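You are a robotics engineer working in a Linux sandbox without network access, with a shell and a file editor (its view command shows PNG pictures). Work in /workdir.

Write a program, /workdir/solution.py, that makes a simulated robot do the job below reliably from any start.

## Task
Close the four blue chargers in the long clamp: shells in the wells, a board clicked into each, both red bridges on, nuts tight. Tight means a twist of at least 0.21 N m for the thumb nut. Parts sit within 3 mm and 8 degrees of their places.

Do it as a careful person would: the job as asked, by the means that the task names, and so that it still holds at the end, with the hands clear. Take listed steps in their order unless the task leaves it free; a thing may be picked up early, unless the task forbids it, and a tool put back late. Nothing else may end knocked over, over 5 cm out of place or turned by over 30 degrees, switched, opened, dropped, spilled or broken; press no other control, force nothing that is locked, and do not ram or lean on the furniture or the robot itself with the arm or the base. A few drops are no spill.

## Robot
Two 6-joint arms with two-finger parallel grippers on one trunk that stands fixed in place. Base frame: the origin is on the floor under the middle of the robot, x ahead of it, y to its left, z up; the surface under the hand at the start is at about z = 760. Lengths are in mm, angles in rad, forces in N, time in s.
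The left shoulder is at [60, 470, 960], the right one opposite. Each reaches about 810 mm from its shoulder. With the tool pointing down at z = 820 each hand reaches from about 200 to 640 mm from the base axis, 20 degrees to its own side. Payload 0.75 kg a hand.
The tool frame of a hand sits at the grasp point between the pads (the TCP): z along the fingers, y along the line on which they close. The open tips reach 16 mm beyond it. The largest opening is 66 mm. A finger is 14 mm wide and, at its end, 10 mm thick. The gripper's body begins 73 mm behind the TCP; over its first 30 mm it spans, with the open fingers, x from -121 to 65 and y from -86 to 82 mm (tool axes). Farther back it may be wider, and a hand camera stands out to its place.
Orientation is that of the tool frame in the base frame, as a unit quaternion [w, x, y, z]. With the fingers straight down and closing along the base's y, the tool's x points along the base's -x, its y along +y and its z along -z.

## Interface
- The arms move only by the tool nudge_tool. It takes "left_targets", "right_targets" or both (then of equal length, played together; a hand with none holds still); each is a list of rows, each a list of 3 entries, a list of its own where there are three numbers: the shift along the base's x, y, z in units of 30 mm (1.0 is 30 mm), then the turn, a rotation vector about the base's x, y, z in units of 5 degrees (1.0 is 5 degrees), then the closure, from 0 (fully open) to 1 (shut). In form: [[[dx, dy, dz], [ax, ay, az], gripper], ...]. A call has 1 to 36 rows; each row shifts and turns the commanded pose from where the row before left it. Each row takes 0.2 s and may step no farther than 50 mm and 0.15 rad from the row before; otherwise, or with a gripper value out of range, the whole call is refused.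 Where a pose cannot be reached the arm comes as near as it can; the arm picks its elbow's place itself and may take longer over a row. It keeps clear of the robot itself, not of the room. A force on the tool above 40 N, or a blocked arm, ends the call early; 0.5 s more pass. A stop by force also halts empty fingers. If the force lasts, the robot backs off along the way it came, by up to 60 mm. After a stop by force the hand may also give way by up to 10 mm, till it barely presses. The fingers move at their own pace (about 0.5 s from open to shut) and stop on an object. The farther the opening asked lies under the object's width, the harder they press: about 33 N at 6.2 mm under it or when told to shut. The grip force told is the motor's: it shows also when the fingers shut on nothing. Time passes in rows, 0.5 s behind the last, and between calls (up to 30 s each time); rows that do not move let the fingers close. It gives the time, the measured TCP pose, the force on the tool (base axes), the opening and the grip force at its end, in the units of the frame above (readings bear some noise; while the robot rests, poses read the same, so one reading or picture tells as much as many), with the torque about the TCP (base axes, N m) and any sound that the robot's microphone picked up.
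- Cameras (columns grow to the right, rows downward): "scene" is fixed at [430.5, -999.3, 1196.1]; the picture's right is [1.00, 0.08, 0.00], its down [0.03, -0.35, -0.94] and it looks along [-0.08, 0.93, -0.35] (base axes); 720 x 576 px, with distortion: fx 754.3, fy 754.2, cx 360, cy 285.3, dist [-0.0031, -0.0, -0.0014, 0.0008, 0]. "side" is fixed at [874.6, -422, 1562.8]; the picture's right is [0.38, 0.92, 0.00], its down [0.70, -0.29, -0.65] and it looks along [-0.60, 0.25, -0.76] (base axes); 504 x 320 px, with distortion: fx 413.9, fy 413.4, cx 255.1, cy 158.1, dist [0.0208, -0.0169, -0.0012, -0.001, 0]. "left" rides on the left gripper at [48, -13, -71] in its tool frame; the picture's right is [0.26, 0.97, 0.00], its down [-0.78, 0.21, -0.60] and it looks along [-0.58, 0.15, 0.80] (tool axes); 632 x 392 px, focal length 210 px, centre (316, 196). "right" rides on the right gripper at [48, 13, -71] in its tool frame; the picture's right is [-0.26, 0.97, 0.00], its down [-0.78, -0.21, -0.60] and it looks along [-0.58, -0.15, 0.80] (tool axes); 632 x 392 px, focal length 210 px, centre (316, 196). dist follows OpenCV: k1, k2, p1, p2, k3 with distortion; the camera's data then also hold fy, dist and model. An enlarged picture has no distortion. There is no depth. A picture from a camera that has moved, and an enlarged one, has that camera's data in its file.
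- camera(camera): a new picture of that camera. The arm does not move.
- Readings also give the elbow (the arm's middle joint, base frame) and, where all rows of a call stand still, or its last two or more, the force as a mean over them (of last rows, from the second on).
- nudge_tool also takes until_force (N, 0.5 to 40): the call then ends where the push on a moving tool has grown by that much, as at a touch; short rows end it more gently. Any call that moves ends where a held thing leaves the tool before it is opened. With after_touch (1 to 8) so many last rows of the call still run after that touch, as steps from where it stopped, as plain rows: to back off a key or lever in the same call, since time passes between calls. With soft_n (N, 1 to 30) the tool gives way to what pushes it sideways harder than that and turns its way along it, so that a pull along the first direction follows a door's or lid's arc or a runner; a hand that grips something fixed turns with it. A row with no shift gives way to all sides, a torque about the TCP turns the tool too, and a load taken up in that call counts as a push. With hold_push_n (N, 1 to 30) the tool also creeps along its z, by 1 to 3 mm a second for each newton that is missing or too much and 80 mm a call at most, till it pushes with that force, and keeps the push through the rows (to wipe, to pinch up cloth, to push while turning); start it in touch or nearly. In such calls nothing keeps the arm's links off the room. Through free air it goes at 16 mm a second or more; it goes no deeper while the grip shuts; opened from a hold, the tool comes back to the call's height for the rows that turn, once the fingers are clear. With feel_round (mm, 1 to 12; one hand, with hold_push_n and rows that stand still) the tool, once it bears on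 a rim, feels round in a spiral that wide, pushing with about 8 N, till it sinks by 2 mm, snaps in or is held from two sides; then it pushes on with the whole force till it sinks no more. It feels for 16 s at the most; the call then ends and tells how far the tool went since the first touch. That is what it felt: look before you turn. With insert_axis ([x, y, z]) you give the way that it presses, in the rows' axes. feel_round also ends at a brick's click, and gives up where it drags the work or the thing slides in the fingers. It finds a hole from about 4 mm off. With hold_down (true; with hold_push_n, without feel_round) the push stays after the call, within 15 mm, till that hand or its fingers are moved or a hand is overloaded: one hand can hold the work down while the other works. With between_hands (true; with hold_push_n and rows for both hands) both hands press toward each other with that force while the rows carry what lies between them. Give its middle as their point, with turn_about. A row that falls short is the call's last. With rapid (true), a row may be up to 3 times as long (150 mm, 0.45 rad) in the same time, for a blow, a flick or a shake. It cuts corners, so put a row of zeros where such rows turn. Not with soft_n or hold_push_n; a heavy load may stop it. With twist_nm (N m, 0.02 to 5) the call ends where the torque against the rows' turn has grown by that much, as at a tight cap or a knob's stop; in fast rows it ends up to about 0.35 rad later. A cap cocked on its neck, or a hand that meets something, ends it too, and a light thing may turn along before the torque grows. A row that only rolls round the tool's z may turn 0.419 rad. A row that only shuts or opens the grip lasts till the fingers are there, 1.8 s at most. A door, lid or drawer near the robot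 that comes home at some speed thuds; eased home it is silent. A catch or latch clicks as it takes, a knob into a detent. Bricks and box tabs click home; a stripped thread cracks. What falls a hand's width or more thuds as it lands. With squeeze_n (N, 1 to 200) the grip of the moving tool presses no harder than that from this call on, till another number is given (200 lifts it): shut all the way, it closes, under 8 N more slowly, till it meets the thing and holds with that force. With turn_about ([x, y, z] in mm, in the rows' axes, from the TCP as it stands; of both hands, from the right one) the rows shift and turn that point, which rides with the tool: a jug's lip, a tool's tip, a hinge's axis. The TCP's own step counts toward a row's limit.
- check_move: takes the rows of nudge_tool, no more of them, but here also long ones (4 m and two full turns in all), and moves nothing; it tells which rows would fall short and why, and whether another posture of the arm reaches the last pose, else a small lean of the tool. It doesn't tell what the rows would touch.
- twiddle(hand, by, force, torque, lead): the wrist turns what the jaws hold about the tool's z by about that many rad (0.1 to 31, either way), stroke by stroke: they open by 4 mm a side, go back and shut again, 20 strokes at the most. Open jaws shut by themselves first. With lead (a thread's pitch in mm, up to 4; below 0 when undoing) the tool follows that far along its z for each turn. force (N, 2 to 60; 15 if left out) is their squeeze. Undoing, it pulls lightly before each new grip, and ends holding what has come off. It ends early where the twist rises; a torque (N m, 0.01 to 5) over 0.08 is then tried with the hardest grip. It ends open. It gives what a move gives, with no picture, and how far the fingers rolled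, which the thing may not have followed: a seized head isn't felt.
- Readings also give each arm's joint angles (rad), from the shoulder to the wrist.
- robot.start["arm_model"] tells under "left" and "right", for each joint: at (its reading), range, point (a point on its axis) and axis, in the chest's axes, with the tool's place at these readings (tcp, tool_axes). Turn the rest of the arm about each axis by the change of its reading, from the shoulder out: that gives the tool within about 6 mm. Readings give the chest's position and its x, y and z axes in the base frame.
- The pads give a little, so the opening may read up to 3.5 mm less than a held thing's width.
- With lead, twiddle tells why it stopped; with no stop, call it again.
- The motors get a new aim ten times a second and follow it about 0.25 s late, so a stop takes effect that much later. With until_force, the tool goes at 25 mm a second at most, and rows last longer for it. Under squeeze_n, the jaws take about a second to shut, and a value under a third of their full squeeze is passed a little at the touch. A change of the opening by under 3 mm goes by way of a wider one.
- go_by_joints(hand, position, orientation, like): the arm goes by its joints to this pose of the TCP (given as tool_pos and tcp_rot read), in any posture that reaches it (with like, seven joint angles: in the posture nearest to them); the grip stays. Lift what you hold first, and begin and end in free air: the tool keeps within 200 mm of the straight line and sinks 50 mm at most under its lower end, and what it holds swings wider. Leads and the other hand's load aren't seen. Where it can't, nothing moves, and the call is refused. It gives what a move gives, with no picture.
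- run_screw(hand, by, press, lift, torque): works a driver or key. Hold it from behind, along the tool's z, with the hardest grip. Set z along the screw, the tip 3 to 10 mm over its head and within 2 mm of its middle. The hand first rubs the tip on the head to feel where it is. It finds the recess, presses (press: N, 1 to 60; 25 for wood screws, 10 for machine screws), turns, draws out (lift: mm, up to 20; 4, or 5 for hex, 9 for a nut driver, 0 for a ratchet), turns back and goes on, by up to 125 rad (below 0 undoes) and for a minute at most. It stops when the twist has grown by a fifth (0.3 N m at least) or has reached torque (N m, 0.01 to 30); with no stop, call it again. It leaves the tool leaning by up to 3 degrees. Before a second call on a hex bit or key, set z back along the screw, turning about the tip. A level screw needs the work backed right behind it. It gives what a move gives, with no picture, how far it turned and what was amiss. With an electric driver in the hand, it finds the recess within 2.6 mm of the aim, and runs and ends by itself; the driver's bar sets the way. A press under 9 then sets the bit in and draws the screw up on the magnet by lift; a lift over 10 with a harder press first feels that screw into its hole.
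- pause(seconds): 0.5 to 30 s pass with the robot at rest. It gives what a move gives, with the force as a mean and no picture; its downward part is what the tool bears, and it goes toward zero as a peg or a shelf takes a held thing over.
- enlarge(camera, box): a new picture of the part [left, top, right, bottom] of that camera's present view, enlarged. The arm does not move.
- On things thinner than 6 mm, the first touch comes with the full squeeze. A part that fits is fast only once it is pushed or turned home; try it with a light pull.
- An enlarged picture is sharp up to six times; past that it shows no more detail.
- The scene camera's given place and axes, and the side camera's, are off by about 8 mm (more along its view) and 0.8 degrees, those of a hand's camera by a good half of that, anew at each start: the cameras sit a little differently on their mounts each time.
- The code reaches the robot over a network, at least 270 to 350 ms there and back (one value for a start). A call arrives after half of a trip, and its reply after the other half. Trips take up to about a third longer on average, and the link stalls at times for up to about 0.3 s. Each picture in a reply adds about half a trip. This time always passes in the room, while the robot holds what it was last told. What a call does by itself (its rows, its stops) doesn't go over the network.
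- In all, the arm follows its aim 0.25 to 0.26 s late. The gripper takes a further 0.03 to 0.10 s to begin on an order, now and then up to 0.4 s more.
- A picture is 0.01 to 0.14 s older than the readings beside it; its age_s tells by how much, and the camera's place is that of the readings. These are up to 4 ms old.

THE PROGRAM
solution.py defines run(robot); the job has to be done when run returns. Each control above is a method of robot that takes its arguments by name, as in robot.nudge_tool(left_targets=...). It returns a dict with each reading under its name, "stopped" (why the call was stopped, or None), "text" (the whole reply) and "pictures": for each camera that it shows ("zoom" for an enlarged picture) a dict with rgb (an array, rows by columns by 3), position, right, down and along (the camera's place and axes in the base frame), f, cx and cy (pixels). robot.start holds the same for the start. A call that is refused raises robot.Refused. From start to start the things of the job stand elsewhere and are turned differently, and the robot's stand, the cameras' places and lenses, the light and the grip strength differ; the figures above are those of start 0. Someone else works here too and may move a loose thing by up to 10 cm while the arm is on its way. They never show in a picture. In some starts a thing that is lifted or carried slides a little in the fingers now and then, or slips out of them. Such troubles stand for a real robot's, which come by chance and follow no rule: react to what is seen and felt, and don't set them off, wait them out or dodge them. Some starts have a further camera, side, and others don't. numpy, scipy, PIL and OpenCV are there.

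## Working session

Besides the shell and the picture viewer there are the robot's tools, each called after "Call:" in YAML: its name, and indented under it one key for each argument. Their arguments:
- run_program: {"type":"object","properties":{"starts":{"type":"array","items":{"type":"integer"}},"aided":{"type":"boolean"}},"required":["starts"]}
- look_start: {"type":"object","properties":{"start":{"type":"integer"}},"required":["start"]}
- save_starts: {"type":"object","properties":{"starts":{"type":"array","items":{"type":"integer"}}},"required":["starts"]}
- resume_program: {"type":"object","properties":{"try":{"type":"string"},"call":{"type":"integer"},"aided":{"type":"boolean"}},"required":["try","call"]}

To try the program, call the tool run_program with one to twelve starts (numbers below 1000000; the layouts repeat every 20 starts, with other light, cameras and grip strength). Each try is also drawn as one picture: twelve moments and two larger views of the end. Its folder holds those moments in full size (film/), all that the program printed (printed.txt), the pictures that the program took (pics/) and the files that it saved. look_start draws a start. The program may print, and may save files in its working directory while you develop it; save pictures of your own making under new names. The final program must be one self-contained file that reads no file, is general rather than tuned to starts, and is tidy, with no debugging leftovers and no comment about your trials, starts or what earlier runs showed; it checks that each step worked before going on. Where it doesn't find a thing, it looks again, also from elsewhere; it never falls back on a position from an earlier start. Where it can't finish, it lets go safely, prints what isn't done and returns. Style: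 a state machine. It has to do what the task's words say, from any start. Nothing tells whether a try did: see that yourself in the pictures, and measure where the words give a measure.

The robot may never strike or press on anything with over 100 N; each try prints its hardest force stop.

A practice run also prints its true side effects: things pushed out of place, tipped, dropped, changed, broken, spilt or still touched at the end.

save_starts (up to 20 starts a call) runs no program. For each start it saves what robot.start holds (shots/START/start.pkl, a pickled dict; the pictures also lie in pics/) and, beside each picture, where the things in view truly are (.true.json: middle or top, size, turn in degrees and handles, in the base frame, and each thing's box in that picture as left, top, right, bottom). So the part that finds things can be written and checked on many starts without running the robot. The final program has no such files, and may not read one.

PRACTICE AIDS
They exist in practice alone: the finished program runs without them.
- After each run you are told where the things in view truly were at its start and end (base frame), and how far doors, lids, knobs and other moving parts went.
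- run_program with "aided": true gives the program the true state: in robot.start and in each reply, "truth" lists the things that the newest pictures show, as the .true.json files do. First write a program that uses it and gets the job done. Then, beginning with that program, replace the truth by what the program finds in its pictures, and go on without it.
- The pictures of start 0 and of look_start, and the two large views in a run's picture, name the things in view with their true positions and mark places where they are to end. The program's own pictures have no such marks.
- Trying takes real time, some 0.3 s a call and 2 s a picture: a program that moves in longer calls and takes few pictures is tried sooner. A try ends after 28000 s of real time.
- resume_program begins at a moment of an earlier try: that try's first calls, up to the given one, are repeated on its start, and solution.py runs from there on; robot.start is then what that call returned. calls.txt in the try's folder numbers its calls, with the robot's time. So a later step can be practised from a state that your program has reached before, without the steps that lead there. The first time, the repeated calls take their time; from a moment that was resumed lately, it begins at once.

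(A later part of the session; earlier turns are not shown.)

```bash
cd /workdir; for f in dev/opt.py dev/trace.py dev/harness.py dev/build.sh dev/ck.py dev/v11.py dev/x1.py dev/t11.py dev/v1.py; do echo "#### $f"; cat $f; done; ls runs | tail -30
```

```text
#### dev/opt.py
STOP=('tighten',)
#### dev/trace.py


# ---- development tracing and checkpoints
import io as _io, sys as _sys, types as _types
_CONST = {f'{n}{i}': o for n in ('JOB', 'RESTS') for i, o in enumerate(globals()[n])}
_CONST.update({k.name: k for k in (CLAMP, TRAY, SHELL, BOARD, BRIDGE, NUT)})
def _dump(job):
    ids = {id(o): n for n, o in _CONST.items()}; ids[id(job.link.robot)] = 'robot'
    class P(_pickle.Pickler):
        def persistent_id(s, o):
            if isinstance(o, type) and globals().get(o.__name__) is o and o.__module__ == Job.__module__: return 'class:' + o.__name__
            return ids.get(id(o))
    keep = job.link.latest; job.link.latest = None; f = _io.BytesIO(); P(f).dump(job.__dict__); job.link.latest = keep; return f.getvalue()
def _restore(job, data):
    class U(_pickle.Unpickler):
        def persistent_load(s, n): return job.link.robot if n == 'robot' else globals()[n[6:]] if n.startswith('class:') else _CONST[n]
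    d = U(_io.BytesIO(data)).load(); job.__dict__.update(d)
def _v(v, d=1): return '(' + ' '.join(f'{x:.{d}f}' for x in v) + ')'
VERBOSE = globals().get('VERBOSE', 1); _steps = []; POINTS = {}
def _wrap(cls, name, after=None, before=None):
    f = getattr(cls, name)
    def g(s, *a, **k):
        b = before(s, *a, **k) if before else None
        r = f(s, *a, **k)
        if after: after(s, r, b, *a, **k)
        return r
    g.__name__ = name; setattr(cls, name, g)
def _lower_before(h, goal, point, mouth, **k): _steps.clear(); h._g = (goal, point, mouth)
def _lower_after(h, r, b, goal, point, mouth, **k):
    h._g = None; print(f'   lower n{len(_steps)} met={r}', *_steps[-(12 if VERBOSE > 1 else 7):])
def _steer_after(h, r, b, *a):
    if getattr(h, '_g', None):
        e = -gap(h.pose @ h._g[1], h._g[0]); _steps.append(f'[{e[0]:.1f} {e[1]:.1f} z{e[2]:.1f} F{h.force[2]:.0f}{" " + str(h.link.latest["heard"]) if h.link.latest.get("heard") else ""}]')
_wrap(Arm, 'lower', _lower_after, _lower_before); _wrap(Arm, 'steer', _steer_after)
def _show_fit(s, r, b, model, pose, *a, **k): s.last = r if not any(model is k.hole for k in (BOARD, BRIDGE, NUT)) or not hasattr(s, 'last') else s.last
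_wrap(Shot, 'fit', _show_fit)
_wrap(Bench, 'confirm', lambda s, r, b, shot, part, *a, **k: print(f'   confirm p{SPY.n} {part.kind.name} {r} s{shot.last.support:.2f}/{shot.last.count} moved', _v(as_vector(invert(b) @ s.pose(part))), 'at', _v(part.local[:3, 3]), 'missed' * bool(getattr(shot, 'missed', 0)), *[f.name for f in getattr(shot, 'missed', [])]), lambda s, shot, part, *a, **k: s.pose(part))
_wrap(Bench, 'confirm_load', lambda s, r, b, shot: print(f'   load p{SPY.n} {r} s{shot.last.support:.2f}/{shot.last.count} slid', _v(as_vector(invert(b) @ shot.hand.load.local)), f'w{shot.hand.opening}', 'missed' * bool(shot.missed), *[f.name for f in shot.missed]), lambda s, shot: shot.hand.load.local)
def _state(name):
    f = getattr(Job, name)
    def g(job, *a):
        if not a: POINTS[len(SPY.log) - 1, name] = _dump(job)
        if name in globals().get('STOP', ()) and SPY.moved: raise _End
        SPY.moved = True
        if name == 'approach':
            p = job.plan; print(f'== {len(JOB) - len(job.open_seats)} {p.part.kind.name} {p.hand.name} cost {p.cost:.0f} tilt {lean_of(p.grip @ DOWN):.0f} along {p.grip[1, 3]:.0f} from', _v(job.bench.pose(p.part)[:3, 3], 0), 'to', p.seat.carrier and p.seat.carrier.name, _v(p.seat.local[:3, 3], 0))
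        elif VERBOSE > 1 or name in ('search', 'tighten', 'finish'): print(' >', name)
        return f(job, *a)
    g.__name__ = name; setattr(Job, name, g)
for _n in 'choose search approach grasp bring insert release click tighten verify finish'.split():
    if hasattr(Job, _n): _state(_n)
def main(robot):
    SPY.moved = False
    try:
        if 'RESUME' not in globals(): return Job(robot).run()
        folder, call, name = RESUME; old = _pickle.load(open(f'/workdir/runs/{folder}/log.pkl', 'rb')); points = _pickle.load(open(f'/workdir/runs/{folder}/points.pkl', 'rb'))
        POINTS.update({k: v for k, v in points.items() if k[0] < call})
        SPY.log = old[:call + 1]; SPY.n = sum(len(r['pictures']) for _, _, r in SPY.log)
        job = Job.__new__(Job); job.link = Link(robot); _restore(job, points[call, name])
        job.link.latest = [r for _, _, r in SPY.log if 'right_tool_pos' in r][-1]
        job.survey = getattr(job, globals().get('ENTER', name)); _d = _dump
        def first(): del job.survey; return getattr(job, globals().get('ENTER', name))
        job.survey = first; job.run()
    finally:
        if not _OFF: _pickle.dump(POINTS, open('points.pkl', 'wb'))
#### dev/harness.py


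# ---- development harness
import pickle as _pickle, time as _time, os as _os
np.set_printoptions(precision=2, suppress=True, linewidth=200)
_OFF = globals().get('_OFF', 0)
class _End(BaseException): pass
class _Spy:
    """Logs every call; with REPLAY=(run folder, calls) first answers from that run's log."""
    def __init__(s, robot, replay):
        s._r = robot; s.Refused = robot.Refused; s.log = []; s.n = 0; s.old = []; s.start = robot.start
        if replay:
            s.dir = '/workdir/runs/' + replay[0]; s.old = _pickle.load(open(s.dir + '/log.pkl', 'rb'))[:replay[1] + 1]
            s.start = s._fill(s.old[0][2])
        s.log.append(('start', {}, s._strip(s.start)))
    def _fill(s, r):
        return {**r, 'pictures': {c: {**p, 'rgb': cv2.imread(s.dir + '/' + p['file'])[:, :, ::-1]} for c, p in r['pictures'].items()}}
    def _strip(s, r):
        out = {k: v for k, v in r.items() if k != 'pictures'}; out['pictures'] = {}
        for c, p in r.get('pictures', {}).items():
            s.n += 1; f = f'p{s.n:03d}.png'
            if not _OFF: cv2.imwrite(f, np.ascontiguousarray(p['rgb'][:, :, ::-1]))
            out['pictures'][c] = {**{k: v for k, v in p.items() if k != 'rgb'}, 'file': f}
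            p['file'] = f
        return out
    @property
    def live(s): return len(s.log) >= len(s.old)
    def __getattr__(s, name):
        def f(**k):
            if not s.live:
                was, k, r = s.old[len(s.log)]; assert was == name, (len(s.log), was, name); r = s._fill(r)
            elif _OFF: raise _End
            else: r = getattr(s._r, name)(**k)
            s.log.append((name, k, s._strip(r))); return r
        return f
_print = print
def print(*a, **k):
    if SPY.live or _OFF: _print(f'[{len(SPY.log) - 1}]', *a, **k)
_run = globals().get('run')
def run(robot):
    global SPY
    SPY = spy = _Spy(robot, globals().get('REPLAY')); t0 = _time.time()
    try: (globals().get('main') or _run)(spy)
    except _End: pass
    finally:
        if not _OFF: _pickle.dump(spy.log, open('log.pkl', 'wb'))
        _print('real time', round(_time.time() - t0), 'calls', len(spy.log) - 1, 'pics', spy.n)
#### dev/build.sh
#!/bin/bash
# build.sh [experiment files]: concatenates the sources with the harness
cd /workdir; cat src/*.py "$@" dev/harness.py > solution.py; python3 -m py_compile solution.py
#### dev/ck.py
"""offline access to a run's checkpoints"""
import sys,glob,pickle
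sys.path.insert(0,'/workdir/dev')
from mont import mont
_OFF=1
exec(''.join(open(f).read() for f in sorted(glob.glob('/workdir/src/*.py'))+['/workdir/dev/trace.py','/workdir/dev/harness.py']))
class _S: n=0; log=[0]; live=True; moved=False
SPY=_S()
from lib import draw, truth, plot
class Run:
    def __init__(s,name):
        s.dir='/workdir/runs/'+name; s.log=pickle.load(open(s.dir+'/log.pkl','rb')); s.points=pickle.load(open(s.dir+'/points.pkl','rb'))
        s.pics={int(p['file'][1:-4]):(i,c) for i,(n,k,r) in enumerate(s.log) for c,p in r['pictures'].items()}
    def pic(s,n):
        i,c=s.pics[n]; p=dict(s.log[i][2]['pictures'][c]); p['rgb']=cv2.imread(f"{s.dir}/{p['file']}")[:,:,::-1]; return p
    def job(s,call,latest=None):
        key=max((k for k in s.points if k[0]<=call),key=lambda k:k[0])
        class R: Refused=Exception; start=s.log[0][2]
        job=Job.__new__(Job); job.link=Link(R()); _restore(job,s.points[key]); job.key=key
        job.link.latest=[r for _,_,r in s.log[:(latest or call)+1] if 'right_tool_pos' in r][-1]; return job
    def shot(s,n,observe=True):
        i,c=s.pics[n]; job=s.job(i-1,i); c=s.log[i][1].get('camera',c); hand=getattr(job,c); shot=hand.develop(s.pic(n))
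        shot.missed=job.bench.observe(shot) if observe else []
        return job,shot
def ortho(shot,pose,half,k=12):
    xs,ys=np.arange(-half[0],half[0],1/k),np.arange(-half[1],half[1],1/k)
    P=lattice(xs,ys,[0]).reshape(len(xs),len(ys),3); px=shot.project(carry(pose,P)).astype(np.float32)
    im=cv2.remap(shot.rgb,px,None,cv2.INTER_CUBIC); return np.ascontiguousarray(np.clip(im,0,255).astype(np.uint8)[:,:,::-1])
from scipy.optimize import least_squares
def sizefit(shot,P,make,half,blocks=(),reach=2.5):
    x=np.r_[0,0,0,half]
    for it in range(3):
        pose=lambda x:P@shift(x[0],x[1])@turn(z=x[2])
        m=make(half); base=placed(pose(x),rescale(m,half,x[3:])); ok=shot.sees(base[:,:3])&in_sight(base[:,:3],shot.eye,blocks)
        if ok.mean()<.7: return None
        found,across,trust=shot.measure(base[ok],reach)
        res=lambda x:((shot.project(placed(pose(x),rescale(m,half,x[3:]))[ok,:3])-found)*across).sum(1)*trust
        x=least_squares(res,x,loss='soft_l1',f_scale=.4).x
    return np.r_[x,np.sqrt(np.mean(res(x)**2))]
def rescale(m,h0,h1):
    m=m.copy(); m[:,:2]*=np.array(h1)/h0; return m
#### dev/v11.py
exec(open('/workdir/dev/ck.py').read())
import re
ims=[]
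for run in sys.argv[1:]:
  r=Run(run)
  for n in [int(x) for x in re.findall(r'load p(\d+)',open(r.dir+'/printed.txt').read())]:
    if run=='019_start12' and n>21 or run=='019_start5' and (33<=n<=39 or n in(60,61)): continue
    job,shot=r.shot(n,False); b=job.bench; hand=shot.hand; load=hand.load; kind=load.kind; expected=b.pose(load)
    shot.free[3:-3,3:-3]=1; shot.cover(carry(shot.tool,finger_corners(hand.opening)[hand.side<0]),0.5)
    pivot=expected@shift(z=-6); out=[]
    moves=moves_about(pivot,[0],span(8,1),span(16,1),span(20,4),[0],[0]); e=kind.edges(carry(invert(expected),shot.eye))
    p0=shot.search(e,expected,moves); f=shot.fit(e,p0,pivot,[.4,5,5,8,.4,.6],expected=expected)
    eye=carry(invert(f.pose),shot.eye); s=f'{run[4:]} {n} {kind.name[:3]} {hand.name[0]} eye {eye[1]:.0f} s{f.support:.2f}/{f.count} {_v(as_vector(invert(expected)@f.pose))}'
    g=f
    if eye[1]>28 and len(kind.foot):
        g=shot.fit(np.vstack([e,kind.foot]),f.pose,pivot,[.4,5,5,8,.4,.6],expected=expected,reaches=(7,4,3,2)); s+=f' foot s{g.support:.2f}/{g.count} {_v(as_vector(invert(expected)@g.pose))}'
    print(s)
    if (run[9:],n) in (('5',14),('5',32),('5',42),('5',17),('8',35),('8',44),('5',45),('8',10)):
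        c=shot.project(g.pose[:3,3]); ims.append(draw(shot,[shot.visible(np.vstack([e,*kind.foot]),g.pose,[])],3.5,(c[0]-55,c[1]-75,c[0]+55,c[1]+55)))
mont(ims,'/workdir/tmp/m.png',4)
#### dev/x1.py
RESUME=('019_start8',534,'tighten'); VERBOSE=2
def _say(job,r):
    h=job.right; C=job.bench.atlas.pose(CLAMP)@shift(y=65)
    print('   tool',_v(carry(invert(C),h.pose[:3,3])),'lean',round(lean_of(h.pose@DOWN),1),'q6',round(h.joints[5],3),'w',h.opening,h.read('finger_force'),'F',h.force,'T',h.read('ft_torque'),'t',r.get('t'),'|',r.get('stopped'),'|',[l for l in r['text'].split('\n') if not l.startswith(('left','right','chest','t:'))])
def roll(h,by,n,rest=0,**k):
    z=h.told[:3,2]*np.degrees(by)/n/5
    return h.link.call('nudge_tool',right_targets=[[STILL,z.tolist(),h.closure]]*n+[[STILL,STILL,h.closure]]*rest,**k)
def tighten(self):
    h=self.right; _say(self,self.link.latest); nut=h.load; h.load=None
    C=lambda:self.bench.atlas.pose(CLAMP)@shift(y=65)
    self.bench.place(nut,CLAMP,C()@shift(z=66.5))
    r=self.link.call('twiddle',hand='right',by=6.3,force=15,torque=.3,lead=1.25); _say(self,r)
    for i in range(8):
        h.lead=np.zeros(6); h.set_opening(44)
        shot=self.look(h); self.bench.confirm(shot,nut,3,(1,1,3,1,1,.1))
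        tips=shift(z=TIP_Z); goal=C()@shift(z=nut.local[2,3]-11)@turn(z=-90-70)@DOWN
        h.sweep(shift(z=6)@goal@invert(tips)); h.lower(goal,tips,3,aim=.8); _say(self,self.link.latest)
        r=self.link.call('twiddle',hand='right',by=10,force=15,torque=.3,lead=1.25); _say(self,r)
        if r['stopped'] or len([k for k in r if not k.startswith(('left','right','chest'))])>6 or 'twist' in r['text']: break
    h.lead=np.zeros(6); h.set_opening(44)
    shot=self.look(h); self.bench.confirm(shot,nut,3,(1,1,3,1,1,.1))
    goal=C()@shift(z=nut.local[2,3]-11)@turn(z=-90+30)@DOWN
    h.sweep(shift(z=6)@goal@invert(tips)); h.lower(goal,tips,3,aim=.8)
    for by in (-.05,.05,.05): _say(self,roll(h,by,1,2))
    h.set_opening(0,squeeze_n=200); _say(self,self.link.latest)
    for i in range(14):
        _say(self,roll(h,.03,1,2))
        if abs(h.read('ft_torque')[2])>.45: break
    h.set_opening(44); _say(self,self.link.latest)
    return None
Job.tighten=tighten
#### dev/t11.py
# offline: plans for each surveyed layout
exec(open('/workdir/dev/t10.py').read().split("    T=truth(st)")[0]+'''
    L,R=H; PL=Planner(B,R,L); spots=sum([B.free_spots(s) for s in shots],[]); out=[]; t0=time.time()
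    for seat in JOB:
        for _ in range(3):
            p=PL.route(seat,spots)
            if not p: out.append(seat.kind.name+'?'); break
            out.append(f'{p.part.kind.name[:2]}{p.hand.name[0].upper()}{lean_of(p.grip@DOWN):.0f}'+(f'/{p.cost:.0f}' if abs(p.cost-lean_of(p.grip@DOWN))>2 else '')+('' if p.seat is seat else '>'+(p.seat.carrier.name[0] if p.seat.carrier else 'm')))
            p.part.carrier,p.part.local=p.seat.carrier,p.seat.local
            if p.seat is seat: B.fitted.append(p.part); break
    print(st,*out,len(spots),f'{time.time()-t0:.0f}s')
''')
#### dev/v1.py
import sys; sys.path.insert(0,'/workdir/dev')
from mont import *
ims=[]
run=sys.argv[1]
for n in sys.argv[2:]:
    im=cv2.imread(f'/workdir/runs/{run}/p{int(n):03d}.png')[60:240,220:440]
    ims.append(cv2.resize(im,None,fx=2.3,fy=2.3,interpolation=cv2.INTER_CUBIC))
mont(ims,'/workdir/tmp/m.png',3,labels=sys.argv[2:])
005_start12
006_start20
006_start21
006_start22
006_start23
006_start24
006_start25
006_start26
006_start27
006_start28
006_start29
007_start12
008_start12
008_start3
009_start12
010_start12
011_start12
012_start12
013_start12
014_start12
015_start14
016_start12
016_start5
017_start12
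018_start8
019_start12
019_start5
019_start8
020_start8
021_start8
```

```bash
cd /workdir; cut -c1-420 runs/021_start8/printed.txt | head -70; ls runs/021_start8 | head -30
```

```text
[534]  > tighten
[534]    tool (-0.5 1.0 72.7) lean 0.4 q6 2.196 w 26.3 33.1 F [-0.1  0.6 12.3] T [-0.13, 0.27, -0.01] t 873.7 | None | []
[535]    tool (-0.1 -0.9 76.6) lean 0.6 q6 2.171 w 62.7 0.1 F [2.7  1.7  0.79] T [-0.13, 0.13, 0.01] t 928.2 | None | ['fingers rolled: 6.301', 'strokes: 6']
[537]    confirm p45 nut True s0.90/52 moved (0.0 -0.4 -0.5 0.3 -0.0 -0.0) at (0.0 64.6 66.0) 
[546]    lower n7 met=False [-0.4 -1.4 z4.4 F2] [-0.1 -1.2 z2.9 F2] [-1.1 -0.7 z2.1 F0] [-1.1 -0.6 z1.9 F0] [0.5 0.6 z1.5 F3] [1.5 1.2 z1.0 F2] [0.0 0.0 z-0.4 F1]
[546]    tool (0.1 0.0 70.6) lean 0.2 q6 -2.875 w 43.6 0.0 F [0.6 0.3 0.7] T [0.13, -0.13, -0.01] t 953.4 | None | []
[547]    tool (6.0 -2.0 74.4) lean 1.6 q6 0.881 w 66.0 0.2 F [-0.25  0.39  1.54] T [0.02, 0.12, 0.01] t 1004.0 | None | ['fingers rolled: 10.001', 'strokes: 4']
[549]    confirm p46 nut True s0.95/52 moved (0.2 0.2 -2.9 -0.1 -0.1 0.0) at (0.2 64.8 63.0) 
[560]    lower n9 met=False [-0.8 -1.4 z2.7 F-1] [0.1 -1.6 z2.8 F-1] [1.5 -0.2 z2.4 F-1] [0.5 0.6 z2.7 F-3] [-1.2 -0.1 z2.6 F-2] [-1.1 0.0 z2.9 F-2] [-0.5 -0.4 z3.3 F-1] [1.8 0.6 z1.6 F3] [0.3 -0.5 z0.1 F1]
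[560]    tool (0.6 -0.3 68.1) lean 1.2 q6 -2.873 w 43.8 0.1 F [-0.7 -0.5  1. ] T [0.08, -0.18, 0.0] t 1029.1 | None | []
[561]    tool (0.0 0.4 69.8) lean 2.4 q6 1.851 w 64.2 0.0 F [-0.68 -0.72 -0.42] T [-0.11, 0.07, 0.04] t 1096.5 | None | ['fingers rolled: 10.001', 'strokes: 7']
[563]    confirm p47 nut True s0.95/52 moved (-0.2 -0.6 -1.2 0.3 0.2 0.0) at (0.0 64.2 61.8) 
[567]    lower n2 met=False [-1.1 -0.6 z1.3 F1] [-1.0 -0.2 z0.6 F2]
[567]    tool (-0.8 0.0 67.4) lean 1.3 q6 -2.87 w 44.3 0.1 F [2.7 1.4 2.3] T [-0.14, 0.14, 0.01] t 1113.5 | None | []
[568]    tool (-0.3 0.4 68.3) lean 1.4 q6 1.819 w 42.1 0.2 F [1.48 1.08 0.58] T [-0.11, 0.16, 0.04] t 1166.9 | None | ['fingers rolled: 10.001', 'strokes: 7']
[570]    confirm p48 nut True s0.97/52 moved (-0.0 -0.2 -2.1 0.3 0.2 0.0) at (-0.0 64.1 59.7) 
[575]    lower n3 met=False [0.3 -0.7 z4.6 F0] [-0.8 -0.0 z0.8 F1] [-0.8 -0.4 z0.3 F2]
[575]    tool (-0.6 -0.2 65.0) lean 0.9 q6 -2.872 w 43.9 0.0 F [-1.1 -0.6  1.5] T [-0.06, 0.02, 0.02] t 1184.9 | None | []
[576]    tool (-0.4 -0.5 64.2) lean 0.9 q6 2.528 w 26.8 15.4 F [ 1.1 -0.1 -1.3] T [0.13, 0.06, 0.05] t 1194.0 | it has come off its thread and is still held | ['heard: pop', 'fingers rolled: 5.411', 'strokes: 2', 'stopped: it has come off its thread and is still held']
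[578]    confirm p49 nut True s1.00/52 moved (-0.2 0.0 -1.2 -0.3 0.0 0.0) at (-0.2 64.1 58.6) 
[579]    lower n0 met=False
[580]    tool (-2.2 -1.3 63.5) lean 1.4 q6 1.611 w 44.6 0.0 F [ 1.32  1.28 -2.39] T [0.08, -0.19, 0.0] t 1200.7 | None | []
[581]    tool (-2.4 -1.3 63.8) lean 1.4 q6 1.645 w 44.6 0.0 F [ 3.14  2.79 -1.83] T [-0.04, -0.01, 0.01] t 1202.1 | None | []
[582]    tool (-2.5 -1.3 64.0) lean 1.5 q6 1.693 w 44.6 0.0 F [ 3.44  2.72 -1.87] T [-0.04, 0.01, 0.04] t 1203.6 | None | []
[583]    tool (0.0 -0.1 64.8) lean 0.9 q6 1.696 w 27.3 33.0 F [ 6.59  4.84 -2.56] T [-0.06, 0.03, 0.04] t 1205.3 | None | []
[584]    tool (0.1 -0.2 64.8) lean 0.8 q6 1.726 w 27.3 33.0 F [9.38 6.89 0.22] T [-0.1, 0.33, 0.04] t 1206.8 | None | []
[585]    tool (0.0 -0.1 64.9) lean 0.7 q6 1.755 w 27.3 32.6 F [ 6.68  5.14 -1.1 ] T [0.01, -0.09, 0.06] t 1208.2 | None | []
[586]    tool (-0.1 -0.1 64.9) lean 0.7 q6 1.786 w 27.3 32.6 F [ 3.69  3.34 -5.49] T [0.33, -0.33, 0.01] t 1209.7 | None | []
[587]    tool (-0.1 -0.1 64.9) lean 0.8 q6 1.815 w 27.3 33.1 F [ 7.5   5.91 -3.29] T [-0.02, -0.1, 0.06] t 1211.1 | None | []
[588]    tool (-0.1 -0.1 64.9) lean 0.7 q6 1.848 w 27.3 33.3 F [ 4.96  4.31 -5.34] T [0.04, -0.04, 0.08] t 1212.6 | None | []
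[589]    tool (-0.0 -0.2 64.9) lean 0.7 q6 1.878 w 27.3 33.2 F [ 7.47  5.74 -3.36] T [-0.06, 0.01, 0.09] t 1214.0 | None | []
[590]    tool (-0.0 -0.1 64.9) lean 0.7 q6 1.914 w 27.3 33.0 F [ 3.92  3.02 -4.55] T [0.28, -0.17, 0.06] t 1215.5 | None | []
[591]    tool (-0.0 -0.2 64.9) lean 0.7 q6 1.939 w 27.3 32.3 F [ 7.6   5.65 -2.57] T [-0.03, 0.02, 0.09] t 1216.9 | None | []
[592]    tool (-0.0 -0.1 64.9) lean 0.6 q6 1.974 w 27.3 32.7 F [ 3.79  2.81 -4.69] T [0.31, -0.26, 0.06] t 1218.4 | None | []
[593]    tool (-0.0 -0.2 64.9) lean 0.6 q6 1.999 w 27.3 32.8 F [ 6.9   5.5  -2.76] T [0.05, -0.15, 0.1] t 1219.9 | None | []
[594]    tool (-0.0 -0.2 64.8) lean 0.6 q6 2.033 w 27.3 32.9 F [ 6.11  4.48 -2.47] T [-0.06, 0.14, 0.11] t 1221.3 | None | []
[595]    tool (-0.1 -0.2 64.9) lean 0.6 q6 2.069 w 27.3 33.6 F [ 3.89  3.34 -5.72] T [0.28, -0.26, 0.05] t 1222.8 | None | []
[596]    tool (-0.1 -0.2 64.9) lean 0.7 q6 2.096 w 27.3 33.0 F [ 7.51  5.89 -3.25] T [0.0, 0.08, 0.05] t 1224.3 | None | []
[597]    tool (-0.1 -0.1 64.9) lean 0.8 q6 2.131 w 27.3 33.4 F [ 7.45  5.02 -3.48] T [0.0, 0.1, 0.05] t 1225.8 | None | []
[598]    tool (0.3 -0.0 64.7) lean 0.5 q6 2.131 w 44.1 0.0 F [2.23 1.75 1.13] T [-0.13, 0.13, 0.02] t 1228.2 | None | []
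real time 297 calls 598 pics 49
calls.txt
film
film.png
log.pkl
p045.png
p046.png
p047.png
p048.png
p049.png
pics
points.pkl
printed.txt
solution.py
```

```bash
cd /workdir; cut -c1-260 runs/019_start5/printed.txt; cat dev/t10.py
```

```text
[8] == 0 shell right cost 24 tilt 24 along -2 from (445 55 822) to clamp (0 29 26)
[10]    confirm p9 shell False s0.37/46 moved (0.0 0.0 0.0 0.0 0.0 -0.0) at (27.0 -90.0 33.0) missed tray
[10] Trouble: the shell is not where it was
[10]  > search
[16] == 0 shell right cost 16 tilt 16 along -1 from (434 45 822) to clamp (0 29 26)
[18]    confirm p13 shell True s1.00/46 moved (0.1 0.1 0.0 -0.0 0.0 0.3) at (27.1 -89.9 33.0) 
[24]    lower n5 met=False [-0.7 -1.7 z13.8 F-0] [0.2 -0.9 z14.3 F-2] [-0.0 -1.7 z5.4 F-1] [-0.9 -0.4 z6.0 F-4] [-2.4 -2.2 z-5.3 F1]
[28]    load p14 True s0.74/44 slid (0.2 -1.4 -1.7 -0.1 0.1 0.3) w19.3 
[44]    lower n16 met=True [-0.3 0.1 z20.7 F2] [0.5 -0.6 z18.7 F2] [0.2 0.9 z16.0 F3] [-0.3 -0.1 z12.5 F3] [-0.0 -0.4 z9.8 F2] [0.3 -0.2 z7.8 F5] [1.2 0.6 z7.7 F11]
[50]    confirm p15 shell True s1.00/46 moved (-0.3 -0.9 0.2 0.1 0.0 0.2) at (0.8 28.5 26.2) 
[50] == 1 shell left cost 34 tilt 0 along 0 from (432 109 822) to tray (27 -90 33)
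[53]    confirm p16 shell True s1.00/31 moved (0.1 0.1 0.0 -0.0 0.0 -0.1) at (27.1 -29.9 33.0) 
[61]    lower n7 met=False [0.3 0.8 z20.8 F2] [0.5 0.3 z15.0 F3] [-0.9 1.4 z10.0 F1] [-0.6 0.5 z7.1 F2] [-0.3 0.2 z5.0 F2] [-0.1 -0.3 z1.5 F3] [-0.9 0.3 z-0.4 F2]
[67]    load p17 True s0.86/42 slid (-0.0 -0.2 -1.0 -0.1 -0.1 0.1) w19.4 
[81]    lower n14 met=True [-0.5 -0.3 z18.3 F2] [-0.2 -0.7 z16.1 F2] [-0.6 0.1 z10.9 F1] [-0.1 -0.2 z9.9 F2] [0.1 -1.0 z6.8 F2] [0.5 -0.8 z4.6 F2] [0.7 -0.8 z4.5 F8]
[86]    confirm p18 shell True s1.00/46 moved (-0.2 -0.3 0.3 -0.0 0.1 -0.1) at (27.3 -91.0 33.3) 
[86] == 1 shell right cost 20 tilt 20 along -2 from (441 44 822) to clamp (0 -29 26)
[89]    confirm p19 shell True s1.00/46 moved (-0.1 0.1 -0.0 0.1 0.0 0.1) at (27.2 -90.9 33.2) 
[94]    lower n5 met=False [-1.4 -0.3 z16.6 F2] [-0.4 -1.1 z11.8 F2] [-0.2 -0.7 z7.1 F2] [0.5 -0.7 z1.7 F2] [-1.8 -1.2 z-6.4 F1]
[100]    load p20 True s0.84/44 slid (0.1 0.4 1.2 -1.7 0.1 -0.0) w19.6 
[116]    lower n15 met=True [-0.3 -0.3 z19.9 F1] [-0.2 -0.9 z18.0 F2] [0.0 -0.7 z14.5 F2] [1.2 -0.4 z12.6 F2] [1.1 -0.2 z9.6 F3] [1.1 -0.1 z6.2 F3] [1.5 0.1 z5.0 F10]
[122]    confirm p21 shell True s1.00/46 moved (-0.5 0.1 0.3 0.1 0.1 -0.0) at (0.7 -28.8 26.3) 
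[122] == 2 shell left cost 34 tilt 0 along 0 from (435 163 822) to tray (27 -90 33)
[125]    confirm p22 shell True s1.00/46 moved (0.0 0.1 -0.0 -0.0 0.0 -0.0) at (27.0 30.1 33.0) 
[132]    lower n7 met=False [-1.6 1.1 z24.0 F2] [-1.0 0.6 z16.3 F2] [-0.7 1.0 z11.8 F3] [-0.6 0.6 z8.2 F2] [-0.8 0.4 z6.4 F2] [-0.2 0.3 z3.2 F3] [-0.1 0.1 z-0.7 F2]
[138]    load p23 True s0.80/42 slid (0.0 0.8 2.1 -0.8 -0.1 0.2) w19.1 
[154]    lower n16 met=True [0.4 0.4 z17.8 F1] [-0.0 -0.8 z12.9 F1] [-0.3 -0.5 z11.5 F2] [0.3 -0.1 z11.1 F2] [-0.4 -1.3 z8.7 F2] [0.2 -2.0 z7.4 F4] [0.4 -2.0 z7.3 F12]
[159]    confirm p24 shell True s1.00/46 moved (-0.2 0.0 0.2 0.1 0.0 0.2) at (26.9 -91.7 33.2) 
[159] == 2 shell right cost 20 tilt 20 along -2 from (440 42 822) to clamp (0 -101 26)
[162]    confirm p25 shell True s1.00/46 moved (-0.0 0.1 -0.1 0.0 0.0 0.2) at (26.9 -91.5 33.1) 
[169]    lower n7 met=False [-2.3 -2.7 z12.3 F2] [-2.3 -3.0 z3.5 F0] [-0.5 -1.4 z6.6 F1] [1.3 1.4 z12.2 F-1] [0.7 0.7 z7.1 F2] [0.3 -0.1 z2.4 F1] [0.5 -0.3 z0.4 F2]
[174]    load p26 True s0.93/41 slid (0.1 -0.4 0.4 0.8 -0.0 0.0) w19.4 
[188]    lower n14 met=True [-0.3 -0.3 z20.0 F2] [-0.9 -0.6 z17.8 F3] [-0.8 -0.7 z14.6 F4] [-0.8 -0.6 z11.7 F2] [0.0 -0.7 z8.4 F3] [-0.2 -1.1 z6.2 F2] [0.5 -0.1 z5.4 F10]
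[194]    confirm p27 shell True s1.00/46 moved (0.0 0.7 0.1 0.1 0.1 0.7) at (0.1 -100.5 26.1) 
[194] == 3 shell left cost 34 tilt 0 along 0 from (432 223 822) to tray (27 -90 33)
[197]    confirm p28 shell True s1.00/46 moved (-0.0 0.1 -0.0 -0.0 0.0 -0.0) at (27.0 90.1 33.0) 
[204]    lower n7 met=False [-1.6 0.7 z25.1 F3] [-1.5 0.8 z17.9 F3] [-0.5 0.3 z12.8 F3] [-0.6 0.2 z8.8 F2] [-0.5 0.4 z6.1 F3] [-0.2 0.2 z3.7 F2] [-0.5 0.2 z-0.1 F3]
[210]    load p29 True s0.82/43 slid (-0.2 0.8 -2.0 -0.4 -0.1 0.2) w19.4 
[225]    lower n15 met=True [0.4 -1.1 z19.1 F2] [-0.9 -0.1 z16.4 F1] [0.5 -0.1 z15.0 F2] [0.1 0.1 z12.9 F2] [0.7 -0.5 z11.5 F2] [0.3 -0.1 z8.4 F1] [1.0 -0.7 z7.7 F10]
[230]    confirm p30 shell True s1.00/46 moved (-0.3 0.5 0.3 -0.0 0.1 -0.2) at (27.5 -90.2 33.3) 
[230] == 3 shell right cost 20 tilt 20 along -2 from (441 43 822) to clamp (0 101 26)
[233]    confirm p31 shell True s1.00/46 moved (-0.2 -0.0 -0.1 0.0 0.0 0.3) at (27.3 -90.2 33.2) 
[242]    lower n8 met=False [-0.8 -0.4 z13.4 F-2] [-1.4 -1.6 z1.5 F-2] [0.1 1.1 z9.8 F-2] [0.0 1.0 z6.4 F-1] [-0.4 0.3 z4.0 F0] [0.3 0.5 z4.0 F2] [0.3 0.4 z0.6 F0]
[248]    load p32 False s0.70/40 slid (0.0 0.0 0.0 0.0 -0.0 -0.0) w19.4 
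[248] Trouble: the shell is not seen in the fingers
[250]    load p33 False s0.69/40 slid (0.0 0.0 0.0 0.0 -0.0 -0.0) w19.4 
[250] Trouble: the shell is not seen in the fingers
[252]    load p34 False s0.69/40 slid (0.0 0.0 0.0 0.0 -0.0 -0.0) w19.4 
[252] Trouble: the shell is not seen in the fingers
[254]    load p35 False s0.68/40 slid (0.0 0.0 0.0 0.0 -0.0 -0.0) w19.4 
[254] Trouble: the shell is not seen in the fingers
[256]    load p36 False s0.68/40 slid (0.0 0.0 0.0 0.0 -0.0 -0.0) w19.4 
[256] Trouble: the shell is not seen in the fingers
[258]    load p37 False s0.69/40 slid (0.0 0.0 0.0 0.0 -0.0 -0.0) w19.4 
[258] Trouble: the shell is not seen in the fingers
[260]    load p38 False s0.68/40 slid (0.0 0.0 0.0 0.0 -0.0 -0.0) w19.4 
[260] Trouble: the shell is not seen in the fingers
[262]    load p39 True s0.70/39 slid (0.0 0.0 -5.7 -1.4 0.0 -0.1) w19.4 
[274]    lower n12 met=True [0.0 0.5 z20.1 F3] [0.2 -0.1 z16.9 F3] [0.3 -0.4 z14.5 F2] [0.1 0.1 z10.5 F2] [-0.1 -0.2 z8.2 F3] [0.2 0.8 z6.2 F7] [0.9 1.5 z6.0 F13]
[280]    confirm p40 shell True s1.00/46 moved (-0.8 -0.7 0.1 0.0 0.0 -0.5) at (-0.1 101.6 26.1) 
[280] == 4 board right cost 8 tilt 8 along -1 from (388 41 811) to clamp (0 29 28)
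[282]    confirm p41 board True s0.98/64 moved (0.1 0.1 0.0 -0.0 0.0 -0.3) at (-26.9 -89.9 21.8) 
[290]    lower n8 met=False [-0.8 -0.4 z16.4 F1] [-0.8 1.0 z12.8 F1] [-0.7 0.4 z11.9 F2] [0.2 -0.3 z8.6 F2] [0.8 -0.2 z5.9 F2] [0.5 -0.4 z2.7 F3] [-0.3 -1.8 z-3.7 F0]
[296]    load p42 True s0.99/51 slid (0.3 0.2 1.0 0.4 0.0 0.2) w15.9 
[314]    lower n18 met=True [0.4 -0.2 z34.5 F3] [0.8 -0.2 z31.5 F2] [1.1 0.3 z28.7 F3] [0.6 -0.2 z26.8 F2] [0.8 -0.1 z23.4 F3] [0.9 0.2 z20.2 F5] [1.1 0.3 z19.9 F13]
[327]    lower n8 met=True [0.3 0.0 z19.7 F3] [-0.6 -0.4 z16.6 F4] [-0.2 -0.3 z13.7 F3] [-0.3 0.2 z11.0 F2] [-1.2 -0.3 z7.4 F2] [-1.0 -0.3 z6.1 F6] [-0.5 0.1 z5.2 F11 snap]
[332]    confirm p43 board True s0.97/64 moved (-1.1 -0.0 1.1 -0.5 -0.2 0.4) at (0.7 28.7 29.6) 
[332] == 5 board left cost 22 tilt 0 along 0 from (385 101 811) to tray (-27 -90 22)
[335]    confirm p44 board True s1.00/64 moved (0.1 0.0 0.0 0.1 0.0 0.2) at (-26.9 -30.0 21.8) 
[341]    lower n6 met=False [-1.8 -0.4 z18.1 F2] [-1.6 0.4 z12.7 F1] [-0.8 -0.0 z8.9 F1] [-0.0 0.2 z7.5 F2] [0.4 0.5 z4.3 F3] [0.0 0.9 z0.6 F2]
[348]    load p45 True s0.94/52 slid (0.5 0.5 0.6 -0.3 0.0 -0.1) w15.6 
[363]    lower n15 met=True [-0.7 -0.2 z20.3 F2] [-0.2 -1.0 z18.4 F2] [0.0 -0.2 z16.2 F2] [-0.2 0.7 z11.6 F1] [0.3 -0.1 z10.3 F2] [-0.1 0.3 z7.2 F2] [0.5 -0.5 z5.7 F10]
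[368]    confirm p46 board True s1.00/64 moved (-0.0 0.2 -0.0 0.6 0.5 0.2) at (-26.6 -90.2 21.8) 
[368] == 5 board right cost 8 tilt 8 along -1 from (390 41 811) to clamp (0 -29 28)
[371]    confirm p47 board True s0.96/59 moved (-0.2 0.2 0.1 -0.1 -0.0 -0.3) at (-26.7 -90.0 21.9) 
[378]    lower n6 met=False [-0.2 -1.3 z11.0 F3] [-1.7 -0.8 z7.5 F1] [-0.4 -1.4 z4.8 F1] [0.5 -0.6 z7.0 F-1] [1.1 -0.2 z4.9 F1] [0.4 -0.3 z0.6 F0]
[384]    load p48 True s0.98/54 slid (0.3 0.4 1.7 0.3 0.0 0.1) w15.8 
[402]    lower n18 met=True [-1.0 -0.2 z26.7 F3] [0.1 -0.1 z24.4 F3] [-0.3 0.5 z21.4 F4] [-0.1 0.4 z18.6 F3] [-0.6 -0.1 z14.4 F2] [-0.6 -0.4 z12.4 F4] [-0.5 -0.3 z12.2 F10]
[415]    lower n8 met=True [-0.2 0.2 z19.4 F3] [-0.7 -0.5 z15.5 F3] [-0.6 -0.3 z12.8 F2] [-0.6 -0.4 z9.8 F2] [-1.2 -0.3 z6.5 F4] [-0.3 0.1 z6.1 F6] [0.5 0.3 z5.0 F18 snap]
[419]    confirm p49 board True s1.00/48 moved (0.4 -0.0 0.5 -0.1 0.0 0.2) at (0.5 -29.2 29.0) 
[419] == 6 board left cost 22 tilt 0 along 0 from (383 162 811) to tray (-27 -90 22)
[422]    confirm p50 board True s1.00/64 moved (-0.0 0.0 0.0 0.1 0.0 0.4) at (-27.0 30.0 21.8) 
[429]    lower n7 met=False [-1.3 0.7 z19.9 F2] [-0.5 0.7 z15.0 F2] [-0.6 0.9 z10.8 F2] [-0.8 0.8 z6.3 F2] [-0.8 0.5 z4.2 F2] [-0.5 0.6 z1.9 F2] [-0.4 0.4 z-0.4 F3]
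[436]    load p51 True s0.94/52 slid (0.1 0.5 0.3 0.5 -0.0 -0.1) w15.9 
[453]    lower n17 met=True [0.2 -0.1 z20.1 F2] [0.7 -0.7 z17.7 F2] [-0.4 -0.1 z14.0 F2] [0.5 -1.2 z11.9 F3] [0.6 -1.2 z9.2 F2] [0.7 -1.4 z6.2 F3] [0.4 -1.3 z5.4 F8]
[458]    confirm p52 board True s0.99/64 moved (-0.0 0.4 -0.2 0.4 0.1 0.2) at (-26.8 -90.8 21.6) 
[458] == 6 board right cost 8 tilt 8 along -1 from (392 42 811) to clamp (0 -101 28)
[461]    confirm p53 board True s0.95/59 moved (-0.0 0.2 0.1 -0.0 -0.0 -0.2) at (-26.9 -90.6 21.8) 
[467]    lower n5 met=False [0.6 -1.9 z14.8 F1] [-0.5 -1.1 z9.1 F2] [-0.2 -0.5 z8.5 F3] [-0.3 -0.3 z5.7 F2] [-2.0 -1.9 z-3.9 F1]
[473]    load p54 True s0.99/54 slid (0.3 0.9 2.4 0.3 0.0 0.1) w15.5 
[491]    lower n18 met=True [0.3 0.2 z29.7 F2] [0.4 -0.4 z27.0 F3] [0.3 -0.5 z24.2 F3] [-1.0 0.0 z20.6 F2] [0.3 0.1 z17.5 F3] [-0.1 -0.4 z15.7 F8] [0.2 -0.4 z15.4 F14]
[505]    lower n9 met=True [-1.8 0.0 z15.4 F3] [-0.4 0.0 z15.0 F2] [0.3 0.2 z12.0 F3] [1.2 0.7 z10.2 F3] [1.1 0.4 z7.5 F4] [0.6 -0.4 z6.3 F6] [1.7 -0.3 z5.1 F12 snap]
[510]    confirm p55 board True s0.95/64 moved (0.7 -0.1 1.1 -0.4 -0.0 -0.8) at (0.8 -101.1 29.6) 
[510] == 7 board left cost 22 tilt 0 along 0 from (380 223 811) to tray (-27 -90 22)
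[513]    confirm p56 board True s0.97/63 moved (-0.1 -0.1 -0.0 0.1 0.0 0.2) at (-27.1 89.9 21.8) 
[520]    lower n7 met=False [-2.1 1.3 z22.9 F3] [-1.7 0.7 z15.1 F3] [-1.2 0.0 z11.4 F2] [0.1 0.6 z7.9 F3] [-0.3 -0.1 z5.2 F3] [-0.1 -0.1 z2.6 F3] [-0.4 0.2 z-0.2 F2]
[527]    load p57 True s0.98/53 slid (-0.2 0.1 0.3 0.3 -0.0 -0.1) w16.0 
[535]    lower n8 met=True [-0.7 0.5 z31.7 F2] [-0.3 0.2 z29.2 F2] [0.5 -0.1 z25.4 F2] [0.4 0.2 z23.7 F2] [0.5 0.4 z20.9 F3] [0.5 0.4 z20.5 F7] [0.6 0.1 z20.5 F11]
[538] Trouble: the board stopped 16 mm over its seat
[540]    load p58 True s0.98/53 slid (0.1 0.3 0.4 0.0 0.0 -0.1) w16.0 
[547]    lower n7 met=True [-2.1 1.2 z43.9 F3] [-2.5 1.0 z36.4 F2] [-0.3 0.2 z32.3 F3] [-0.3 0.1 z28.8 F1] [-0.2 -0.0 z26.3 F2] [0.5 0.3 z23.5 F2] [0.4 -0.7 z19.9 F9]
[549] Trouble: the board stopped 15 mm over its seat
[551]    load p59 True s0.96/53 slid (-0.2 0.2 0.5 -2.6 -0.0 -0.0) w16.0 
[559]    lower n8 met=True [-2.0 2.3 z36.4 F2] [0.1 0.5 z34.0 F2] [0.2 0.5 z30.8 F2] [0.2 1.0 z27.9 F2] [-0.4 0.7 z24.1 F3] [-0.4 0.4 z21.8 F1] [1.4 0.4 z20.4 F11]
[561] Trouble: the board stopped 15 mm over its seat
[563]    load p60 True s0.93/53 slid (0.2 -0.1 0.3 -0.0 0.0 -0.1) w16.0 
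[570]    lower n7 met=True [-2.0 -0.1 z41.4 F1] [-1.3 0.1 z38.2 F2] [-0.6 0.2 z33.1 F1] [-0.2 0.1 z30.2 F2] [-0.0 0.3 z27.1 F2] [0.2 -0.1 z24.5 F2] [0.6 -0.4 z24.0 F9]
[571] Trouble: the board stopped 19 mm over its seat
[573]    load p61 True s0.94/53 slid (-0.1 0.2 -0.1 -0.6 -0.0 0.0) w16.0 
[581]    lower n8 met=True [-1.4 1.3 z35.1 F2] [-1.1 0.0 z29.8 F2] [0.1 -0.0 z28.3 F1] [0.3 -0.1 z25.8 F3] [0.4 0.3 z22.6 F2] [0.6 0.5 z20.8 F6] [0.9 -0.0 z20.6 F10]
[584] Trouble: the board stopped 16 mm over its seat
[586]    load p62 True s0.93/53 slid (-0.3 -0.1 0.2 -0.1 -0.0 0.0) w16.0 
[601]    lower n15 met=True [-0.2 0.3 z21.0 F2] [0.0 0.3 z20.6 F5] [0.5 0.1 z14.0 F0] [0.7 0.3 z11.3 F2] [0.6 -0.1 z8.8 F3] [0.7 -0.3 z7.7 F6] [0.6 -1.1 z6.2 F9]
[606]    confirm p63 board True s0.99/64 moved (-1.7 0.5 0.1 0.2 -0.2 0.2) at (-26.9 -90.6 21.9) 
[606] == 7 board right cost 8 tilt 8 along -1 from (394 43 811) to clamp (0 101 28)
[609]    confirm p64 board True s0.96/58 moved (-0.0 0.5 0.1 -0.0 0.0 -0.5) at (-26.9 -90.1 21.9) 
[616]    lower n6 met=False [0.2 -1.3 z13.8 F1] [0.4 0.2 z11.6 F2] [0.4 0.1 z8.3 F1] [-0.1 -0.4 z3.1 F1] [0.3 0.4 z2.7 F3] [-1.0 -1.5 z-4.9 F1]
[621]    load p65 True s0.96/54 slid (0.3 1.0 1.6 0.7 0.0 0.2) w15.6 
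[639]    lower n18 met=True [0.2 0.5 z31.1 F3] [-0.4 0.1 z28.5 F3] [0.1 0.4 z25.9 F2] [0.0 0.2 z23.3 F2] [-0.2 0.0 z19.6 F3] [-0.7 0.2 z17.8 F5] [-0.1 0.5 z17.5 F9]
[652]    lower n8 met=True [-0.9 0.6 z19.5 F3] [-0.2 -0.0 z16.7 F2] [-0.4 -0.5 z13.9 F3] [-0.6 -0.9 z9.1 F1] [-0.3 -1.8 z6.5 F2] [0.1 -1.2 z6.3 F7] [0.5 -0.4 z5.5 F11 snap]
[657]    confirm p66 board True s1.00/50 moved (0.4 0.1 0.5 -0.6 -0.0 -2.6) at (0.2 102.0 29.0) 
[657] == 8 bridge right cost 1 tilt 0 along 0 from (276 -189 775) to clamp (0 65 44)
[660]    confirm p67 bridge True s1.00/100 moved (2.4 2.3 -0.3 0.2 0.1 -0.9) at (279.1 -191.0 775.0) 
[669]    lower n9 met=False [-0.8 -0.4 z15.0 F2] [-1.0 -0.7 z11.6 F3] [0.2 -0.4 z6.9 F2] [0.2 -0.7 z4.4 F2] [-0.7 -1.5 z1.5 F3] [-0.1 -0.3 z1.1 F2] [-1.3 -0.9 z-1.0 F3]
[674]    load p68 True s0.95/78 slid (0.2 -0.4 -1.1 -0.1 -0.0 -0.0) w21.0 
[689]    lower n15 met=True [-0.2 0.7 z17.6 F1] [-0.2 0.6 z15.7 F1] [0.5 0.2 z13.1 F2] [-0.1 0.3 z10.2 F1] [-0.4 0.0 z6.5 F2] [0.1 0.4 z4.6 F4] [0.5 0.6 z4.0 F11]
[694]    confirm p69 bridge True s1.00/93 moved (-0.4 0.2 -0.5 -0.1 -0.7 0.2) at (0.1 65.8 43.0) 
[694] == 9 bridge right cost 16 tilt 8 along -16 from (290 116 776) to clamp (0 -65 44)
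[697]    confirm p70 bridge True s1.00/100 moved (2.7 -11.1 -1.5 0.5 0.1 -1.5) at (284.9 105.8 774.2) 
[706]    lower n8 met=False [0.3 -1.9 z14.0 F3] [0.1 -0.3 z10.4 F2] [0.0 0.7 z7.7 F2] [-0.1 0.5 z6.0 F2] [-0.0 0.7 z3.6 F2] [-0.2 0.4 z0.8 F2] [-0.6 0.5 z-0.5 F1]
[711]    load p71 True s0.90/68 slid (-0.2 0.1 -1.2 -0.4 -0.0 -0.1) w21.6 
[726]    lower n15 met=True [0.6 -0.2 z19.3 F1] [0.5 -0.3 z17.2 F2] [0.8 -0.2 z13.4 F1] [-0.0 -0.7 z11.1 F2] [-0.7 -0.5 z7.8 F2] [-0.2 -0.3 z4.8 F2] [0.4 -0.1 z4.5 F13]
[731]    confirm p72 bridge True s1.00/83 moved (-0.1 -0.0 -0.6 -0.3 -0.6 0.1) at (0.3 -65.1 42.9) 
[731] == 10 nut right cost 0 tilt 0 along 0 from (249 -261 776) to clamp (0 65 60)
[733]    confirm p73 nut True s1.00/52 moved (0.5 -1.2 -0.2 0.3 0.8 0.0) at (249.5 -262.4 775.7) 
[741]    lower n8 met=False [0.1 -0.6 z21.8 F4] [-1.6 -1.7 z14.4 F3] [0.0 0.5 z10.6 F3] [-0.7 -0.7 z7.2 F2] [-0.4 -0.6 z4.8 F3] [-0.2 -0.4 z1.0 F2] [-0.4 -0.8 z0.3 F2]
[745] Trouble: the right arm was stopped: stopped in row 10 (right hand): the held thing left the tool; the commanded pose is now the measured one
[746] Trouble: the nut has slipped out of the fingers
[746] == 10 nut right cost 0 tilt 0 along 0 from (322 -94 776) to clamp (0 65 60)
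[748]    confirm p74 nut True s1.00/52 moved (-10.9 -10.3 -0.2 0.6 -0.0 0.0) at (310.9 -104.5 775.6) 
[755]    lower n6 met=False [-0.7 -0.1 z19.0 F2] [-0.4 0.3 z13.4 F3] [-0.0 -0.9 z9.8 F3] [-0.5 -1.1 z6.9 F3] [0.3 0.0 z4.2 F2] [0.3 -0.1 z0.8 F2]
[760]    load p75 True s0.91/40 slid (0.1 -0.2 -0.5 0.1 -0.0 0.0) w26.7 
[767]    lower n7 met=True [1.4 1.2 z32.4 F2] [0.5 0.6 z24.0 F1] [-0.7 0.7 z21.7 F2] [-0.2 0.4 z18.2 F2] [-0.5 0.4 z15.3 F3] [-0.1 -0.3 z12.3 F5] [-0.1 -0.3 z12.2 F9]
real time 1286 calls 767 pics 75
from lib import *
import time
class FakeRobot: pass
ims=[]
for run in sys.argv[1:]:
    log=pickle.load(open(f'/workdir/runs/{run}/log.pkl','rb')); P=load(run); st=int(run.split('start')[1]); n0=len(log[0][2]['pictures'])
    r=FakeRobot(); r.start=dict(log[0][2]); r.start['pictures']={c:p for k,(p,c,_) in P.items() if k<=n0}
    link=Link(r); H=[Hand(link,h) for h in('left','right')]; B=Bench(H); t0=time.time()
    for h in H:
        ps=[p for k,(p,c,_) in P.items() if c==h.name][:4]; B.atlas.set_mount(h,h.find_mount(ps))
        shots=[h.develop(p) for p in ps]
        for s in shots: h.situate(s); B.observe(s)
        for s in shots:
            h.situate(s)
            for k in(BRIDGE,NUT): B.spot(s,k)
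        if len(sys.argv)<4: ims+=[draw(s,[placed(B.pose(p),p.kind.outline) for p in B.parts],mask=True) for s in shots]
    T=truth(st); out=[]
    for p in B.parts:
        if p.carrier is None:
            c=B.pose(p)[:3,3]; t=min([t for t in T if p.kind.name in t['name']],key=lambda t:norm(np.array(t['centre'][:2])-c[:2])); out.append(f"{p.kind.name} {c.round()} e{norm(np.array(t['centre'][:2])-c[:2]):.0f}")
    print(st,[f.name for f in B.atlas.known],len(B.spares(SHELL)),len(B.spares(BOARD)),*out,f'{time.time()-t0:.0f}s')
if ims: mont(ims,'/workdir/tmp/m.png',3,.8)
```

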